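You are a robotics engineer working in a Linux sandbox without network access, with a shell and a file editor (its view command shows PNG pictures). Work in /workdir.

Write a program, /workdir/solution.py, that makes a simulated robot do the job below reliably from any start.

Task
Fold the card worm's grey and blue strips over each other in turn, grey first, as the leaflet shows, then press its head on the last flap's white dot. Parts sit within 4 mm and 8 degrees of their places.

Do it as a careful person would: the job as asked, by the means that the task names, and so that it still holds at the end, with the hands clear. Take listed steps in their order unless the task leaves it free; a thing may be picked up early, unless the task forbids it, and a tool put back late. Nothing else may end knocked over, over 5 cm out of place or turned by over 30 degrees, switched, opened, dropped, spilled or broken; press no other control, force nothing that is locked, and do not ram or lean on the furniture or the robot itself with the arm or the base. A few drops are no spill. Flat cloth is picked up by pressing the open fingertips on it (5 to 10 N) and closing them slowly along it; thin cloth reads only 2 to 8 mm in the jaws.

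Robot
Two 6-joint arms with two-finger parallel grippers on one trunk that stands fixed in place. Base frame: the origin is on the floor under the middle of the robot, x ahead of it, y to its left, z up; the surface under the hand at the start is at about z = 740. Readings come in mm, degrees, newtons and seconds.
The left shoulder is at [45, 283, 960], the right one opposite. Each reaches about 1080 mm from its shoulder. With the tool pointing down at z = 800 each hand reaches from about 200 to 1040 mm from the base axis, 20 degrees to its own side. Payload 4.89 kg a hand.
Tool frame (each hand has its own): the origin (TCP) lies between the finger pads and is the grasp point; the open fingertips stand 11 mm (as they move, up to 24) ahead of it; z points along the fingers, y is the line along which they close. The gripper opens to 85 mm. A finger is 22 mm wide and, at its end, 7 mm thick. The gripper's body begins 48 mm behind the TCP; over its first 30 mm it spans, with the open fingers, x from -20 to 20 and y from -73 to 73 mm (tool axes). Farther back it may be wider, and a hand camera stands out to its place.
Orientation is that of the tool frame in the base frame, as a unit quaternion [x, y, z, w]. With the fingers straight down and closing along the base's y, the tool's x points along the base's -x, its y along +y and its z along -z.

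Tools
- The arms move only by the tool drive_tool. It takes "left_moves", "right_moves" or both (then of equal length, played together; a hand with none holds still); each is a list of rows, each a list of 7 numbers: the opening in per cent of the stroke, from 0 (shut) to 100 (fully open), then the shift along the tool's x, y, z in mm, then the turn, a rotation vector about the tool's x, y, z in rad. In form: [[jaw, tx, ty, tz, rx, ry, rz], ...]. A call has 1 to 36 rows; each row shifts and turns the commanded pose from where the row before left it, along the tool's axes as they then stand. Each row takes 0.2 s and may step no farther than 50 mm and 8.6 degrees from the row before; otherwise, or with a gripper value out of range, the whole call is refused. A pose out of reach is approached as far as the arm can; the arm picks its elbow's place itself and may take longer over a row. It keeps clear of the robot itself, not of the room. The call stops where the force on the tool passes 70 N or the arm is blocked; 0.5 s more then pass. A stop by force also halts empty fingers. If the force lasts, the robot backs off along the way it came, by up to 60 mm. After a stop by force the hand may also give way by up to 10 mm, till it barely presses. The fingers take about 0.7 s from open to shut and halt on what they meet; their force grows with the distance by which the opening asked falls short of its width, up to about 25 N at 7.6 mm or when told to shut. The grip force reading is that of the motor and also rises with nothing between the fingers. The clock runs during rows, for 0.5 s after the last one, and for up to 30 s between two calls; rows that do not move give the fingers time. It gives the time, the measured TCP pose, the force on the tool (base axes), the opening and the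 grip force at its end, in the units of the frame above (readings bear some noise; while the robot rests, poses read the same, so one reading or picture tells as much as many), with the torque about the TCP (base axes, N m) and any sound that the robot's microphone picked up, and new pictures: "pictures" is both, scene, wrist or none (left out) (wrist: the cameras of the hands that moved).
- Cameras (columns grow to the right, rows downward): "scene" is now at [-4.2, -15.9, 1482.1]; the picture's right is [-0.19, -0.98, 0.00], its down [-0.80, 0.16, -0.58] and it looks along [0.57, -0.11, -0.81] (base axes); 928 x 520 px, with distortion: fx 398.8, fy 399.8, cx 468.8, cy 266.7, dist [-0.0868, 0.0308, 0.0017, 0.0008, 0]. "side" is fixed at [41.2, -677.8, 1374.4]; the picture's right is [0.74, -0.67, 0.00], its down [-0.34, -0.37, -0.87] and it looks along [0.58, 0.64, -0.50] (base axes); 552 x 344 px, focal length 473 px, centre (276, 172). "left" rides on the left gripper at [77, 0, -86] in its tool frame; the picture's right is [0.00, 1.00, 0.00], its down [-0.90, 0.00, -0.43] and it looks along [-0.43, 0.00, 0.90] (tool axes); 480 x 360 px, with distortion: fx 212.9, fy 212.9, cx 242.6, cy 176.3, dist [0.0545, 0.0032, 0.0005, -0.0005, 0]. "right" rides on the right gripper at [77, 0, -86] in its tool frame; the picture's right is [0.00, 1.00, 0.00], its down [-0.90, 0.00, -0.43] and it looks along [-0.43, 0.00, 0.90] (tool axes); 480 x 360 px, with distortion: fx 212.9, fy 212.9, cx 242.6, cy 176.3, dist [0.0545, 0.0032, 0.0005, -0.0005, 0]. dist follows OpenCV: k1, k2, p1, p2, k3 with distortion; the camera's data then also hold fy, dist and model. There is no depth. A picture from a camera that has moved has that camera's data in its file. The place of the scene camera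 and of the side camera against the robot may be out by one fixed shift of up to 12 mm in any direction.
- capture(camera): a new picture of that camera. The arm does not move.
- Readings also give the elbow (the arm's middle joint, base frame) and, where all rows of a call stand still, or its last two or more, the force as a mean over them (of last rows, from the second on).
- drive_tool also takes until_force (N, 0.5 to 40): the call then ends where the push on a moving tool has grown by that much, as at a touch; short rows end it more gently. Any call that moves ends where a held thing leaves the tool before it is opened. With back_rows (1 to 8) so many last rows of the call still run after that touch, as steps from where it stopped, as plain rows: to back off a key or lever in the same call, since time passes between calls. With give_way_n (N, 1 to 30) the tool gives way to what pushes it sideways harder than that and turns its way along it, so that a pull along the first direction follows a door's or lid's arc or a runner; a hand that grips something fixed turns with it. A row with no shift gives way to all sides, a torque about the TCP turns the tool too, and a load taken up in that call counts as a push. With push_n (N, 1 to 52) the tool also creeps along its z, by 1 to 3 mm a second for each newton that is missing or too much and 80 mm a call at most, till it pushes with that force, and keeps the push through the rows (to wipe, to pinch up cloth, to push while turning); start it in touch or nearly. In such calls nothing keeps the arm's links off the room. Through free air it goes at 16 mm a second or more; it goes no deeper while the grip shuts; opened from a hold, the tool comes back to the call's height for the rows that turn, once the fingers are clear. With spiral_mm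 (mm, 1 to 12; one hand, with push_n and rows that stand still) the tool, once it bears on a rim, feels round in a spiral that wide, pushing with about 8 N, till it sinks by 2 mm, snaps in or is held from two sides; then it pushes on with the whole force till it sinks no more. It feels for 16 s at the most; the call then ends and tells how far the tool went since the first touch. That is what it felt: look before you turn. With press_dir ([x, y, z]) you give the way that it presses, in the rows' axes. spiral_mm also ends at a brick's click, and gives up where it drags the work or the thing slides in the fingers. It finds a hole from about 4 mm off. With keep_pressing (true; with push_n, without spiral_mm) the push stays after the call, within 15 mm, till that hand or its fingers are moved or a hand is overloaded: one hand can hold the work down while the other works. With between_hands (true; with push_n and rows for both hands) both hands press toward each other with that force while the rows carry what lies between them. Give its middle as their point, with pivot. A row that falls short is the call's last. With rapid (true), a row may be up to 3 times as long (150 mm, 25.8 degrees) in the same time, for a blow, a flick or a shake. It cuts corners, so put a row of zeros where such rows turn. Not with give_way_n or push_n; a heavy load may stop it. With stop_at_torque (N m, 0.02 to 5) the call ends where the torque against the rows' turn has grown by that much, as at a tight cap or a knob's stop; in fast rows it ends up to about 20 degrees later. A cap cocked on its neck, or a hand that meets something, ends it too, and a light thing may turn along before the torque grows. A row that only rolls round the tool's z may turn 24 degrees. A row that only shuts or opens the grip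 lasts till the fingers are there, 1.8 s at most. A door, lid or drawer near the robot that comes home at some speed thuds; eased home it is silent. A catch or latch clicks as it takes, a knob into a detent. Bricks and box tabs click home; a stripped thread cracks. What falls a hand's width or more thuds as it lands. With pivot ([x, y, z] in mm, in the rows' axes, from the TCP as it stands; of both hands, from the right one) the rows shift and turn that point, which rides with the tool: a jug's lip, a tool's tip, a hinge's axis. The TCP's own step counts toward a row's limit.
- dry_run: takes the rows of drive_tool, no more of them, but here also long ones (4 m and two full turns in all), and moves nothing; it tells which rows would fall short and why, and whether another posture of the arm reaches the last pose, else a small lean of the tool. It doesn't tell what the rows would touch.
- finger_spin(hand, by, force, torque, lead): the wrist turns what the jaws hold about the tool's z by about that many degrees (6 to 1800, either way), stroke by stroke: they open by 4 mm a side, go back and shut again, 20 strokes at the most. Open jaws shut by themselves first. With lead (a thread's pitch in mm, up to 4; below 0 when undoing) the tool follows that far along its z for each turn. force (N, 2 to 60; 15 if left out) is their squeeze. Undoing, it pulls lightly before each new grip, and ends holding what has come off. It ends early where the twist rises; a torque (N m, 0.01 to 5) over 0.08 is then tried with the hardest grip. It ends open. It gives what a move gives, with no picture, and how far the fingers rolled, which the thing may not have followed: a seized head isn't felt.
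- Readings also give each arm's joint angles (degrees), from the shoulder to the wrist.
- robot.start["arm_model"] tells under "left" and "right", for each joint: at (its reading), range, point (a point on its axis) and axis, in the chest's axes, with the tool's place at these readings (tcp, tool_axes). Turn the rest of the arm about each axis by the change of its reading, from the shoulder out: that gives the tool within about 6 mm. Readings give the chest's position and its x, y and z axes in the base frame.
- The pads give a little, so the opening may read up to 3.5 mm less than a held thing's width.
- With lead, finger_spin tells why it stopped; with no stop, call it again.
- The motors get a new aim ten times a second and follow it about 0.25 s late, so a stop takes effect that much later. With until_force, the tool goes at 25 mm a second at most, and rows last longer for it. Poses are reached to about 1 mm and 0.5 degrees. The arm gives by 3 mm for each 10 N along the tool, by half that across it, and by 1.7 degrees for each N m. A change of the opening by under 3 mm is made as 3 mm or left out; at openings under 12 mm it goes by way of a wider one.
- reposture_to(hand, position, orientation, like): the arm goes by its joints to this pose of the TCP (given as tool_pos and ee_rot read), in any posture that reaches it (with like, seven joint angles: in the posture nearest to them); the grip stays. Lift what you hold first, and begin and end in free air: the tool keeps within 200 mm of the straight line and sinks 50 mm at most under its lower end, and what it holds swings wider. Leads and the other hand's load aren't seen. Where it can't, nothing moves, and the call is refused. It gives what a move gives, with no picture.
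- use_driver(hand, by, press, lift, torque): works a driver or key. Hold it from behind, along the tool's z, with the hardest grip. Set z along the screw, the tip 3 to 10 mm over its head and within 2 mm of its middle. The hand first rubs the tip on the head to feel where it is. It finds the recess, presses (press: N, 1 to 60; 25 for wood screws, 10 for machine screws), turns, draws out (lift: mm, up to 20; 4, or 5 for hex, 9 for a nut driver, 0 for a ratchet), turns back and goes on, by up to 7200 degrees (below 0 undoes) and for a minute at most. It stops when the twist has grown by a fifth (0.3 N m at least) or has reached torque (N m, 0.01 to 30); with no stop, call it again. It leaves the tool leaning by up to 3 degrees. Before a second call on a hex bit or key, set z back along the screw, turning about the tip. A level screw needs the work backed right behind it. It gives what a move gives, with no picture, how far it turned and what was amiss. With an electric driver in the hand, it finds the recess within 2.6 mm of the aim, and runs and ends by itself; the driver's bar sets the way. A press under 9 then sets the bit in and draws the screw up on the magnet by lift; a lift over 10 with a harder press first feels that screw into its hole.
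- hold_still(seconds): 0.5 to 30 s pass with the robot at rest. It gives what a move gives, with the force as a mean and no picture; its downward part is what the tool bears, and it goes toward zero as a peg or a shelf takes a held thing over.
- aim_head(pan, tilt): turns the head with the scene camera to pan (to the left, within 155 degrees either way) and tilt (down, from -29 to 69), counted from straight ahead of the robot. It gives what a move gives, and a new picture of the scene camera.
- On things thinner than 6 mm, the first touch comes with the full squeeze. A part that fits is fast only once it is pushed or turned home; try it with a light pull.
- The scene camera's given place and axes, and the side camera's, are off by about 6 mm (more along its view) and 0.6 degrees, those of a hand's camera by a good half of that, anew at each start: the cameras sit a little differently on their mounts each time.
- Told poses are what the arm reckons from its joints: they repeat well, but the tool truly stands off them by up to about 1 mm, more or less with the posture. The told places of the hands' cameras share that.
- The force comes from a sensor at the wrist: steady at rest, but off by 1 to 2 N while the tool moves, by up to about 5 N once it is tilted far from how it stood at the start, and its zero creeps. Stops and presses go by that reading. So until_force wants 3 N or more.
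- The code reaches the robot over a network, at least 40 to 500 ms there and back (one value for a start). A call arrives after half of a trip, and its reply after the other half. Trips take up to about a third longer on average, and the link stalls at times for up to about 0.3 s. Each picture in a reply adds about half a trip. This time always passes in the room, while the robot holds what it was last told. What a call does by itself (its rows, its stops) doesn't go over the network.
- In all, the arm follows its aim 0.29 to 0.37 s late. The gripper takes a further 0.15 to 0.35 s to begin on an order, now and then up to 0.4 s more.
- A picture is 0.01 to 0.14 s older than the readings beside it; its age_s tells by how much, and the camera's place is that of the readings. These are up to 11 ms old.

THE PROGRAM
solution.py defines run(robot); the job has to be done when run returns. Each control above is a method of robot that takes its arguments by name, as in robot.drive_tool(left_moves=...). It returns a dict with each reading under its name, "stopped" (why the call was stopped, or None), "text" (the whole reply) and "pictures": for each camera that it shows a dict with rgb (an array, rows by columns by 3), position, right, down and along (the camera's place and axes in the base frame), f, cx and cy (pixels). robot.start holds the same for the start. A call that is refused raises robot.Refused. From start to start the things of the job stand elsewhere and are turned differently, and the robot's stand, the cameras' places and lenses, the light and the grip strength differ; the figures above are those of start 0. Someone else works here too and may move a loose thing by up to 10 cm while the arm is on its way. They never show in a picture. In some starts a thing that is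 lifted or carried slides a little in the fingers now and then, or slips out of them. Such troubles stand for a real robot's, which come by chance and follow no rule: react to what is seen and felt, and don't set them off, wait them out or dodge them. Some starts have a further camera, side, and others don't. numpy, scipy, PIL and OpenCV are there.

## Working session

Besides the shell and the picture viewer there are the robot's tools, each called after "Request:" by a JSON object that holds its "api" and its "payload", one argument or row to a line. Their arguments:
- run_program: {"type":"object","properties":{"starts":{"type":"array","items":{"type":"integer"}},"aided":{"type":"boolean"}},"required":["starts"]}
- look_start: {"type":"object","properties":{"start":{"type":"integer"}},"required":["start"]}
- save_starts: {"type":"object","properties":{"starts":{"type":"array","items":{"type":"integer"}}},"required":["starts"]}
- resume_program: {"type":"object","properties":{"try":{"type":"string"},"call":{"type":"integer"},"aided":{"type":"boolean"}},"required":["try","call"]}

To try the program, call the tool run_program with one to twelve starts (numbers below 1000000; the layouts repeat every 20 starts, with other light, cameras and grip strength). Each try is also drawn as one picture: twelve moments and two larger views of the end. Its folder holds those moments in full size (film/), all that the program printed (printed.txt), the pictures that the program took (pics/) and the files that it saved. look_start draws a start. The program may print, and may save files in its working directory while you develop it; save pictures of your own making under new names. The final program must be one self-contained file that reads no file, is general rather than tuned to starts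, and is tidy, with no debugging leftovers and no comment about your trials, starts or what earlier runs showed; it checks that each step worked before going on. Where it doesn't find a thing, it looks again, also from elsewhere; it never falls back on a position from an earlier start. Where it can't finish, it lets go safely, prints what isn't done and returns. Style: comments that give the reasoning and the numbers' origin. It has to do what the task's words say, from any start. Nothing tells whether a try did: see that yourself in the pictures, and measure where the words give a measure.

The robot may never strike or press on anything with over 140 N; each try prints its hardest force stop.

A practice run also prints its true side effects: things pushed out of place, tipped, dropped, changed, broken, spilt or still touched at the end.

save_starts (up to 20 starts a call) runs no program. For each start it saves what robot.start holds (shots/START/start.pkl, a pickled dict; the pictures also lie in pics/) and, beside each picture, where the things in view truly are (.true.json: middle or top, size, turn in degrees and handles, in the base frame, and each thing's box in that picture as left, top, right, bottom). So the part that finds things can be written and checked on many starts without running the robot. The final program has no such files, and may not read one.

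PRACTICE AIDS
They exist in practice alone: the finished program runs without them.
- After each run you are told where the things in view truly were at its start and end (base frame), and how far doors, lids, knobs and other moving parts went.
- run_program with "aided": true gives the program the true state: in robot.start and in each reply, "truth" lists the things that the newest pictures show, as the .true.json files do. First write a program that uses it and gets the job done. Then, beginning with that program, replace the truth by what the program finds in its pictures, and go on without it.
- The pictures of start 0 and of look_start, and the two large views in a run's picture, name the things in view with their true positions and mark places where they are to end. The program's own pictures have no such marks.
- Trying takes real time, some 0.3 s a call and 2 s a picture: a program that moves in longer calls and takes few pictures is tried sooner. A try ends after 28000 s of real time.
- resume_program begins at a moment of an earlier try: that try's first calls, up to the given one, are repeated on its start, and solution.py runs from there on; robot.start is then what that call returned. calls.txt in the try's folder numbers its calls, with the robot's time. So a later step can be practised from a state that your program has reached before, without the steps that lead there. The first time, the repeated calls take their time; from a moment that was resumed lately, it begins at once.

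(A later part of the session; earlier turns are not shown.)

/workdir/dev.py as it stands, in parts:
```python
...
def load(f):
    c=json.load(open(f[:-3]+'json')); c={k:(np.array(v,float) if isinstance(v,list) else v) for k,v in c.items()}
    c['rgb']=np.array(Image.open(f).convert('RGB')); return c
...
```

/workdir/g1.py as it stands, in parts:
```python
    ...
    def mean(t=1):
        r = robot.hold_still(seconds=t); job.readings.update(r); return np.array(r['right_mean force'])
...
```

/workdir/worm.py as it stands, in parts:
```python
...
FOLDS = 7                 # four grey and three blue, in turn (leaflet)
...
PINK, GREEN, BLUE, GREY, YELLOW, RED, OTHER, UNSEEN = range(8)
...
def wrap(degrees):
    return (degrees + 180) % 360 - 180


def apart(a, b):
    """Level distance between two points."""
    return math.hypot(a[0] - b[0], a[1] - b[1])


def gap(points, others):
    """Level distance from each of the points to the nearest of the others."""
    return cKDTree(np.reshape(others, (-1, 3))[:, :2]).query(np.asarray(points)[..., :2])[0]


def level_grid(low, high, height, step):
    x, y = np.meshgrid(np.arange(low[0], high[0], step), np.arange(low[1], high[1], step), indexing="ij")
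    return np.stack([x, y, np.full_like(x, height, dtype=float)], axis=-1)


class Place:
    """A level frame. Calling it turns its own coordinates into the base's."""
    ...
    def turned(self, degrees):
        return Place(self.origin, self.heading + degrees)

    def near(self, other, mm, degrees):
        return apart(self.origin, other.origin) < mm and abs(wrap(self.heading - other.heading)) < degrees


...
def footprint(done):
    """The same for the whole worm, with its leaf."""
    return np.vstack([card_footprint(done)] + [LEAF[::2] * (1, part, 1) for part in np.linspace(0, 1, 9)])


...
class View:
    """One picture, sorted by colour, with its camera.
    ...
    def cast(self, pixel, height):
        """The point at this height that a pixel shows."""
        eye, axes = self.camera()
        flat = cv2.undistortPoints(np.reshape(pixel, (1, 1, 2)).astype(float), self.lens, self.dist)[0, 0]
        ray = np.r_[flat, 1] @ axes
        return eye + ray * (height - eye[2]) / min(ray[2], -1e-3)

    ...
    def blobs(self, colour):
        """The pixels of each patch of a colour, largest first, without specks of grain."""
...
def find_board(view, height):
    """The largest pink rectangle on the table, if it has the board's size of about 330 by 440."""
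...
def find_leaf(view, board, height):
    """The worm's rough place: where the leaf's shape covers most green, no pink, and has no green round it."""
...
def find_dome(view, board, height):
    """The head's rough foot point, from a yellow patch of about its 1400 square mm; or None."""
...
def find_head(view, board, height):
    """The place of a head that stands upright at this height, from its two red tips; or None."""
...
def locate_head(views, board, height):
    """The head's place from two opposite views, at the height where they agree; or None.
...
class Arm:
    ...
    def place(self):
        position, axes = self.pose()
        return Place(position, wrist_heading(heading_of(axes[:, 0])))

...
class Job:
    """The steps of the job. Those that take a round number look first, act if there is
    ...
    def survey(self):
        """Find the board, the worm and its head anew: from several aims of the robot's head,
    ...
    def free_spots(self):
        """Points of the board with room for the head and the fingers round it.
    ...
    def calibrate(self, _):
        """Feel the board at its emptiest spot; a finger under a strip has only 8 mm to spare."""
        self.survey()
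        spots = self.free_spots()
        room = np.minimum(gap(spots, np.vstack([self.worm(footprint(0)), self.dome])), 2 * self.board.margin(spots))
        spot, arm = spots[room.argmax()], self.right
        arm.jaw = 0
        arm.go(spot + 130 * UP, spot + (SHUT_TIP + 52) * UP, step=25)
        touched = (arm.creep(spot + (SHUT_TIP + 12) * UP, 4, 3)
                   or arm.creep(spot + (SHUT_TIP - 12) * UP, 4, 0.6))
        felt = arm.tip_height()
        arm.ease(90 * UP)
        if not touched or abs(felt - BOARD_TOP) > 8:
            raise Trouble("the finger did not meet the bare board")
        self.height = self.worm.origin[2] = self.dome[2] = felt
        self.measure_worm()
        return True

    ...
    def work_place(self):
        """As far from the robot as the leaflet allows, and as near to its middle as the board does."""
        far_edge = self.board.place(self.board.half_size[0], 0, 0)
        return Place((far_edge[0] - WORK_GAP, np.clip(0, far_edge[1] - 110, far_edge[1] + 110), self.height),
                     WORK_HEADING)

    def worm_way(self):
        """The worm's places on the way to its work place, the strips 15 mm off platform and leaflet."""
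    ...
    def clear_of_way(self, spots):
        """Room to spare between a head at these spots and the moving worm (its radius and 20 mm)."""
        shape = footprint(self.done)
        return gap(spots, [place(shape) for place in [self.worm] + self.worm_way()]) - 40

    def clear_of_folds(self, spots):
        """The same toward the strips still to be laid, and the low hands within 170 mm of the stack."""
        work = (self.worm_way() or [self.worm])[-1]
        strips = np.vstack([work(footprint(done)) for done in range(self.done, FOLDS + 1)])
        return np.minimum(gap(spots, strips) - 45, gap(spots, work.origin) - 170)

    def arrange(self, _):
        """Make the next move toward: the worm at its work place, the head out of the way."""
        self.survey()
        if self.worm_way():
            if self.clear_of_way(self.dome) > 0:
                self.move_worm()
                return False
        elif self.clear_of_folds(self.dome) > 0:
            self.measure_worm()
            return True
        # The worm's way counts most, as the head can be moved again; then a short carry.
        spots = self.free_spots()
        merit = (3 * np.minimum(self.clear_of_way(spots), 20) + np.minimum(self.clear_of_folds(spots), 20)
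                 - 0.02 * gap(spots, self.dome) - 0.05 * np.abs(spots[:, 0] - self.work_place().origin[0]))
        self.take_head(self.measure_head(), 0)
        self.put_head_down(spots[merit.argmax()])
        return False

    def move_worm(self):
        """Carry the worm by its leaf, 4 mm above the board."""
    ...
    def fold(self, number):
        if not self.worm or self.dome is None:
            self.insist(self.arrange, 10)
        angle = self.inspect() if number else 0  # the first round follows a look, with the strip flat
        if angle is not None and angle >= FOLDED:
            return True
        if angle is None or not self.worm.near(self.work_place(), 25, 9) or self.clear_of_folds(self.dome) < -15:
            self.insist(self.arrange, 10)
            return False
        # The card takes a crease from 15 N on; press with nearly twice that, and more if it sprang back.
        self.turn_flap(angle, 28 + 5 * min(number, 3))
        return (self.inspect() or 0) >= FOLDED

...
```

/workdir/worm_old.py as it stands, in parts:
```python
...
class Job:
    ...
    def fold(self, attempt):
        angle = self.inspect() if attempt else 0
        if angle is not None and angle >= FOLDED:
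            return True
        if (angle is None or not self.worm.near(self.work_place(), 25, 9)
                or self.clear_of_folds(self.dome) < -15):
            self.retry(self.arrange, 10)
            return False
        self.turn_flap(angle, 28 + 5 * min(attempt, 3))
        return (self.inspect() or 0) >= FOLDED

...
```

```bash
cd /workdir && python3 - <<'E'
s=open('worm.py').read()
def rep(a,b):
    global s
    assert s.count(a)==1,a
    s=s.replace(a,b)
rep('''    def clear_of_folds(self, spots):
        """The same toward the strips still to be laid, and the low hands within 170 mm of the stack."""
        work = (self.worm_way() or [self.worm])[-1]
        strips = np.vstack([work(footprint(done)) for done in range(self.done, FOLDS + 1)])
        return np.minimum(gap(spots, strips) - 45, gap(spots, work.origin) - 170)
''','''    def clear_of_folds(self, spots, worm):
        """The same toward the strips still to be laid, and the hands that fold a worm at this place.

        A slanted hand's 40 mm wide knuckle is lower than the head up to 125 mm behind the fingertip
        (robot's description). That tip works up to 80 along the strip and 42 beside it, on all four sides.
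        """
        under_hand = level_grid((-20, 0), (80 + 21, 42 + 125), 0, 5).reshape(-1, 3)
        covered = ([worm(footprint(done)) for done in range(self.done, FOLDS + 1)]
                   + [worm.turned(side)(under_hand) for side in (0, 90, 180, 270)])
        return gap(spots, np.vstack(covered)) - 40
''')
rep('''        self.survey()
        if self.worm_way():
            if self.clear_of_way(self.dome) > 0:
                self.move_worm()
                return False
        elif self.clear_of_folds(self.dome) > 0:
''','''        self.survey()
        way = self.worm_way()
        work = way[-1] if way else self.worm
        if way:
            if self.clear_of_way(self.dome) > 0:
                self.move_worm()
                return False
        elif self.clear_of_folds(self.dome, work) > 0:
''')
rep('''np.minimum(self.clear_of_folds(spots), 20)
                 - 0.02 * gap(spots, self.dome) - 0.05 * np.abs(spots[:, 0] - self.work_place().origin[0]))''',
'''np.minimum(self.clear_of_folds(spots, work), 20)
                 - 0.02 * gap(spots, self.dome) - 0.05 * np.abs(spots[:, 0] - work.origin[0]))''')
rep('''        if angle is None or not self.worm.near(self.work_place(), 25, 9) or self.clear_of_folds(self.dome) < -15:
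''','''        if (angle is None or not self.worm.near(self.work_place(), 25, 9)
                or self.clear_of_folds(self.dome, self.worm) < -15):
''')
open('worm.py','w').write(s)
E
cat > simarr.py <<'E'
import glob,json,sys,numpy as np
from PIL import Image
from worm import *
rng=np.random.default_rng(0)
def view(f):
    p=json.load(open(f[:-4]+'.json')); p['rgb']=np.array(Image.open(f).convert('RGB')); return View('scene',p,np.zeros((3,6)))
def sim(board,worm,dome,noise,done=0):
    j=Job.__new__(Job); j.height=749.; j.done=done; j.board=board; j.worm=worm; j.dome=dome; log=[]
    for n in range(12):
        way=j.worm_way(); work=way[-1] if way else j.worm
        if way:
            if j.clear_of_way(j.dome)>0:
                j.worm=Place(work.origin+noise*rng.uniform(-9,9,3)*(1,1,0),work.heading+noise*rng.uniform(-4,4)); log.append('W'); continue
        elif j.clear_of_folds(j.dome,work)>0:
            sp=j.free_spots()
            return log,round(float(j.clear_of_folds(j.dome,work))),round(apart(j.dome,work.origin)),round(float(j.clear_of_folds(sp,work).max()))
        sp=j.free_spots()
        m=(3*np.minimum(j.clear_of_way(sp),20)+np.minimum(j.clear_of_folds(sp,work),20)-0.02*gap(sp,j.dome)-0.05*np.abs(sp[:,0]-work.origin[0]))
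        j.dome=sp[m.argmax()]+noise*rng.normal(0,2.5,3)*(1,1,0); log.append('H%d,%d'%tuple(j.dome[:2]))
    return log,None,None,None
for d in sorted(glob.glob('runs/05[79]_*')):
    v=view(d+'/pics/004_scene.png'); b=find_board(v,749.); w=find_leaf(v,b,749.); h=find_dome(v,b,749.)
    r=sim(b,w,h,0)
    rs=[sim(b,w,h+rng.uniform(-70,70,3)*(1,1,0),1) for _ in range(15)]
    print(d[-3:],*r,'| noisy: fails',sum(x[1] is None for x in rs),'max moves',max(len(x[0]) for x in rs),'least best',min(x[3] or -99 for x in rs))
E
python3 simarr.py; ls runs/059_start215/pics | grep png | tail -52 | tr '\n' ' '; echo; ls runs/059_start205/pics | grep png | head -30 | tr '\n' ' '
```

```text
100 ['W', 'H457,-220'] 22 221 56 | noisy: fails 0 max moves 2 least best 47
101 ['H332,-182', 'W'] 25 189 27 | noisy: fails 0 max moves 2 least best 25
103 ['H407,-211', 'W'] 22 212 49 | noisy: fails 0 max moves 2 least best 43
104 ['H385,-226', 'W'] 20 227 70 | noisy: fails 0 max moves 2 least best 53
109 ['H408,-231', 'W'] 27 232 62 | noisy: fails 0 max moves 2 least best 55
111 ['H540,221', 'W'] 52 248 60 | noisy: fails 0 max moves 2 least best 49
113 ['W', 'H392,-226'] 23 227 73 | noisy: fails 0 max moves 2 least best 56
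114 ['H365,-213', 'W'] 21 214 42 | noisy: fails 0 max moves 2 least best 30
116 ['H500,-270', 'W'] 54 270 86 | noisy: fails 0 max moves 2 least best 79
117 ['H388,-223', 'W'] 20 224 91 | noisy: fails 0 max moves 2 least best 81
118 ['H364,-246', 'W'] 50 248 71 | noisy: fails 0 max moves 2 least best 60
119 ['H336,-206', 'W'] 26 208 33 | noisy: fails 0 max moves 2 least best 26
202 ['H396,-171', 'W'] 20 180 47 | noisy: fails 0 max moves 2 least best 39
205 ['H619,-287', 'W'] 83 311 120 | noisy: fails 0 max moves 2 least best 114
206 ['H424,251', 'W'] 67 255 85 | noisy: fails 0 max moves 2 least best 80
207 ['H440,-220', 'W'] 21 221 78 | noisy: fails 0 max moves 2 least best 73
208 ['H327,-203', 'W'] 26 206 26 | noisy: fails 0 max moves 2 least best 22
210 ['H346,-170', 'W'] 17 178 49 | noisy: fails 0 max moves 2 least best 39
212 ['H495,-225', 'W'] 26 225 59 | noisy: fails 0 max moves 2 least best 51
215 ['H467,165', 'W'] 16 176 49 | noisy: fails 0 max moves 2 least best 44
231_right.png 257_scene.png 258_left.png 259_right.png 265_right.png 291_scene.png 292_left.png 293_right.png 299_left.png 325_scene.png 326_left.png 327_right.png 330_scene.png 334_right.png 335_scene.png 338_right.png 339_scene.png 343_right.png 346_right.png 351_right.png 359_scene.png 363_right.png 364_scene.png 367_right.png 368_scene.png 372_right.png 375_right.png 380_right.png 384_right.png 385_scene.png 393_scene.png 397_right.png 398_scene.png 401_right.png 402_scene.png 405_right.png 408_right.png 413_right.png 417_right.png 418_scene.png 425_scene.png 429_right.png 430_scene.png 433_right.png 434_scene.png 444_right.png 447_right.png 455_scene.png 459_right.png 460_scene.png 463_right.png 464_scene.png 
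000_left.png 000_right.png 000_scene.png 000_side.png 002_scene.png 004_scene.png 015_right.png 016_scene.png 020_right.png 021_scene.png 025_scene.png 030_right.png 034_right.png 050_scene.png 055_right.png 056_scene.png 070_scene.png 075_right.png 079_right.png 090_scene.png 094_right.png 098_right.png 111_scene.png 115_right.png 116_scene.png 119_right.png 120_scene.png 127_right.png 154_scene.png 155_left.png 
```

```bash
cd /workdir && python3 - <<'E'
from PIL import Image, ImageDraw
def sheet(files,out,cols,size=(360,270)):
    rows=(len(files)+cols-1)//cols
    im=Image.new('RGB',(cols*size[0],rows*size[1]))
    for i,f in enumerate(files):
        p=Image.open(f).convert('RGB')
        p=p.crop((370,110,690,350)) if 'scene' in f else p.crop((120,110,360,290))
        p=p.resize(size,Image.LANCZOS)
        ImageDraw.Draw(p).text((4,4),f.split('_start')[1].replace('/pics/',' '),fill=(255,255,0))
        im.paste(p,((i%cols)*size[0],(i//cols)*size[1]))
    im.save(out)
a='runs/059_start215/pics/';b='runs/059_start205/pics/'
sheet([a+x+'.png' for x in ('351_right','380_right','384_right','417_right')]+[b+x+'.png' for x in ('050_scene','070_scene','090_scene','111_scene')],'chk_extra2.png',4)
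E
```

```text
(no output)
```

View /workdir/chk_extra2.png

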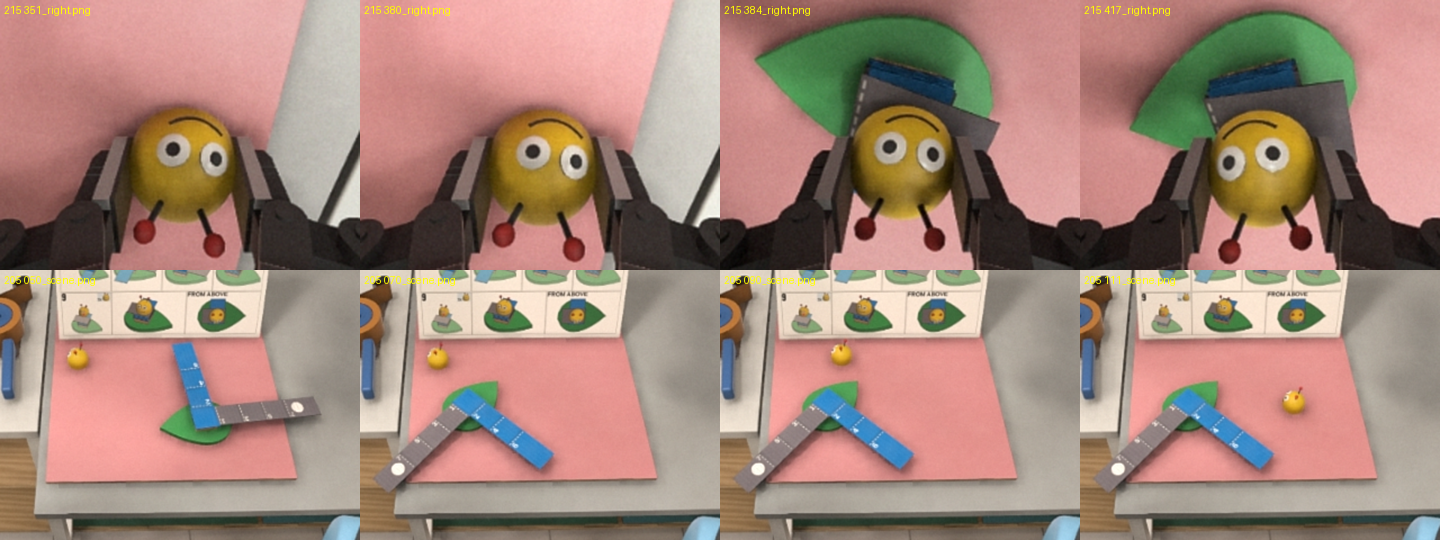

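```bash
cd /workdir && cat > chkjaw.py <<'E'
import glob,json,sys,numpy as np
from PIL import Image
from worm import *
def view(f):
    p=json.load(open(f[:-4]+'.json')); p['rgb']=np.array(Image.open(f).convert('RGB')); return View(f[:-4].split('_')[-1],p,np.zeros((3,6)))
d='runs/059_start215/pics/'
b=find_board(view(d+'330_scene.png'),749.)
for pair,j in ((('343','346'),'351'),(('372','375'),'380'),(('405','408'),'413')):
    vs=[view(d+n+'_right.png') for n in pair]
    h=locate_head(vs,b,749.); print('above',h and (h.origin.round(1),round(wrap(h.heading),1)))
    v=view(d+j+'_right.png')
    for z in (747,749,751):
        dome=find_dome(v,b,z); tips=[v.cast(x.mean(axis=0),z+44.4) for x in v.blobs(RED)]
        h=find_head(v,b,z)
        print(j,z,None if dome is None else dome.round(1),[len(x) for x in v.blobs(RED)],[round(apart(t,dome),1) for t in tips],round(apart(*tips[:2]),1),h and (h.origin.round(1),round(wrap(h.heading),1)))
E
python3 chkjaw.py
```

```text
above (array([477.3, 157.7, 749. ]), 174.7)
351 747 [477.6 156.8 747. ] [161, 141] [11.5, 12.0] 22.0 (array([478.6, 157. , 747. ]), 174.8)
351 749 [476.1 156.5 749. ] [161, 141] [11.1, 11.3] 21.4 (array([476.4, 156.6, 749. ]), 174.8)
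351 751 [474.6 156.3 751. ] [161, 141] [10.8, 10.7] 20.8 (array([474.1, 156.3, 751. ]), 174.8)
above (array([475.8, 155.7, 749. ]), 174.4)
380 747 [475.9 154.9 747. ] [163, 134] [11.8, 11.7] 22.0 (array([477. , 154.8, 747. ]), 174.4)
380 749 [474.4 154.6 749. ] [163, 134] [11.4, 11.0] 21.3 (array([474.7, 154.4, 749. ]), 174.4)
380 751 [472.9 154.4 751. ] [163, 134] [11.1, 10.3] 20.7 (array([472.4, 154.1, 751. ]), 174.4)
above (array([346.8, -80.4, 749. ]), -131.0)
413 747 [347.4 -81.  747. ] [148, 147] [12.0, 11.5] 22.1 (array([348.2, -80.5, 747. ]), -129.8)
413 749 [346.2 -81.9 749. ] [148, 147] [11.3, 11.1] 21.5 (array([346.3, -81.8, 749. ]), -129.8)
413 751 [344.9 -82.8 751. ] [148, 147] [10.6, 10.8] 20.9 (array([344.4, -83.2, 751. ]), -129.8)
```

```bash
cd /workdir && sed -n 304,324p runs/059_start215/calls.txt | awk '{printf "%s:%s:%s ", $1,$2,substr($4,1,1)}'; echo; sed -n 60,80p runs/059_start205/calls.txt | awk '{printf "%s:%s:%s ", $1,$2,substr($4,1,1)}'; echo; diff worm_v5.py worm.py; cp worm.py worm_v6.py; cp worm.py solution.py; python3 -m py_compile solution.py; awk 'length>120' solution.py
```

```text
304:656.4:d 305:657.6:h 306:657.9:c 307:661.5:d 308:666.5:d 309:668.0:d 310:669.2:h 311:669.5:c 312:671.4:d 313:673.1:h 314:674.6:d 315:676.9:d 316:680.9:d 317:682.2:h 318:682.4:c 319:686.2:d 320:687.3:d 321:688.5:h 322:688.7:c 323:689.1:c 324:694.9:d 
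60:149.9:h 61:150.3:c 62:154.8:d 63:160.0:d 64:161.7:d 65:163.7:h 66:165.4:d 67:169.5:d 68:173.4:d 69:174.9:h 70:175.3:c 71:179.6:d 72:180.9:d 73:182.3:h 74:182.7:c 75:188.7:d 76:190.2:h 77:190.6:c 78:195.0:d 79:200.2:d 80:202.1:d 
837,841c837,846
<     def clear_of_folds(self, spots):
<         """The same toward the strips still to be laid, and the low hands within 170 mm of the stack."""
<         work = (self.worm_way() or [self.worm])[-1]
<         strips = np.vstack([work(footprint(done)) for done in range(self.done, FOLDS + 1)])
<         return np.minimum(gap(spots, strips) - 45, gap(spots, work.origin) - 170)
---
>     def clear_of_folds(self, spots, worm):
>         """The same toward the strips still to be laid, and the hands that fold a worm at this place.
> 
>         A slanted hand's 40 mm wide knuckle is lower than the head up to 125 mm behind the fingertip
>         (robot's description). That tip works up to 80 along the strip and 42 beside it, on all four sides.
>         """
>         under_hand = level_grid((-20, 0), (80 + 21, 42 + 125), 0, 5).reshape(-1, 3)
>         covered = ([worm(footprint(done)) for done in range(self.done, FOLDS + 1)]
>                    + [worm.turned(side)(under_hand) for side in (0, 90, 180, 270)])
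>         return gap(spots, np.vstack(covered)) - 40
846c851,853
<         if self.worm_way():
---
>         way = self.worm_way()
>         work = way[-1] if way else self.worm
>         if way:
850c857
<         elif self.clear_of_folds(self.dome) > 0:
---
>         elif self.clear_of_folds(self.dome, work) > 0:
855,856c862,863
<         merit = (3 * np.minimum(self.clear_of_way(spots), 20) + np.minimum(self.clear_of_folds(spots), 20)
<                  - 0.02 * gap(spots, self.dome) - 0.05 * np.abs(spots[:, 0] - self.work_place().origin[0]))
---
>         merit = (3 * np.minimum(self.clear_of_way(spots), 20) + np.minimum(self.clear_of_folds(spots, work), 20)
>                  - 0.02 * gap(spots, self.dome) - 0.05 * np.abs(spots[:, 0] - work.origin[0]))
1000c1007,1008
<         if angle is None or not self.worm.near(self.work_place(), 25, 9) or self.clear_of_folds(self.dome) < -15:
---
>         if (angle is None or not self.worm.near(self.work_place(), 25, 9)
>                 or self.clear_of_folds(self.dome, self.worm) < -15):
```

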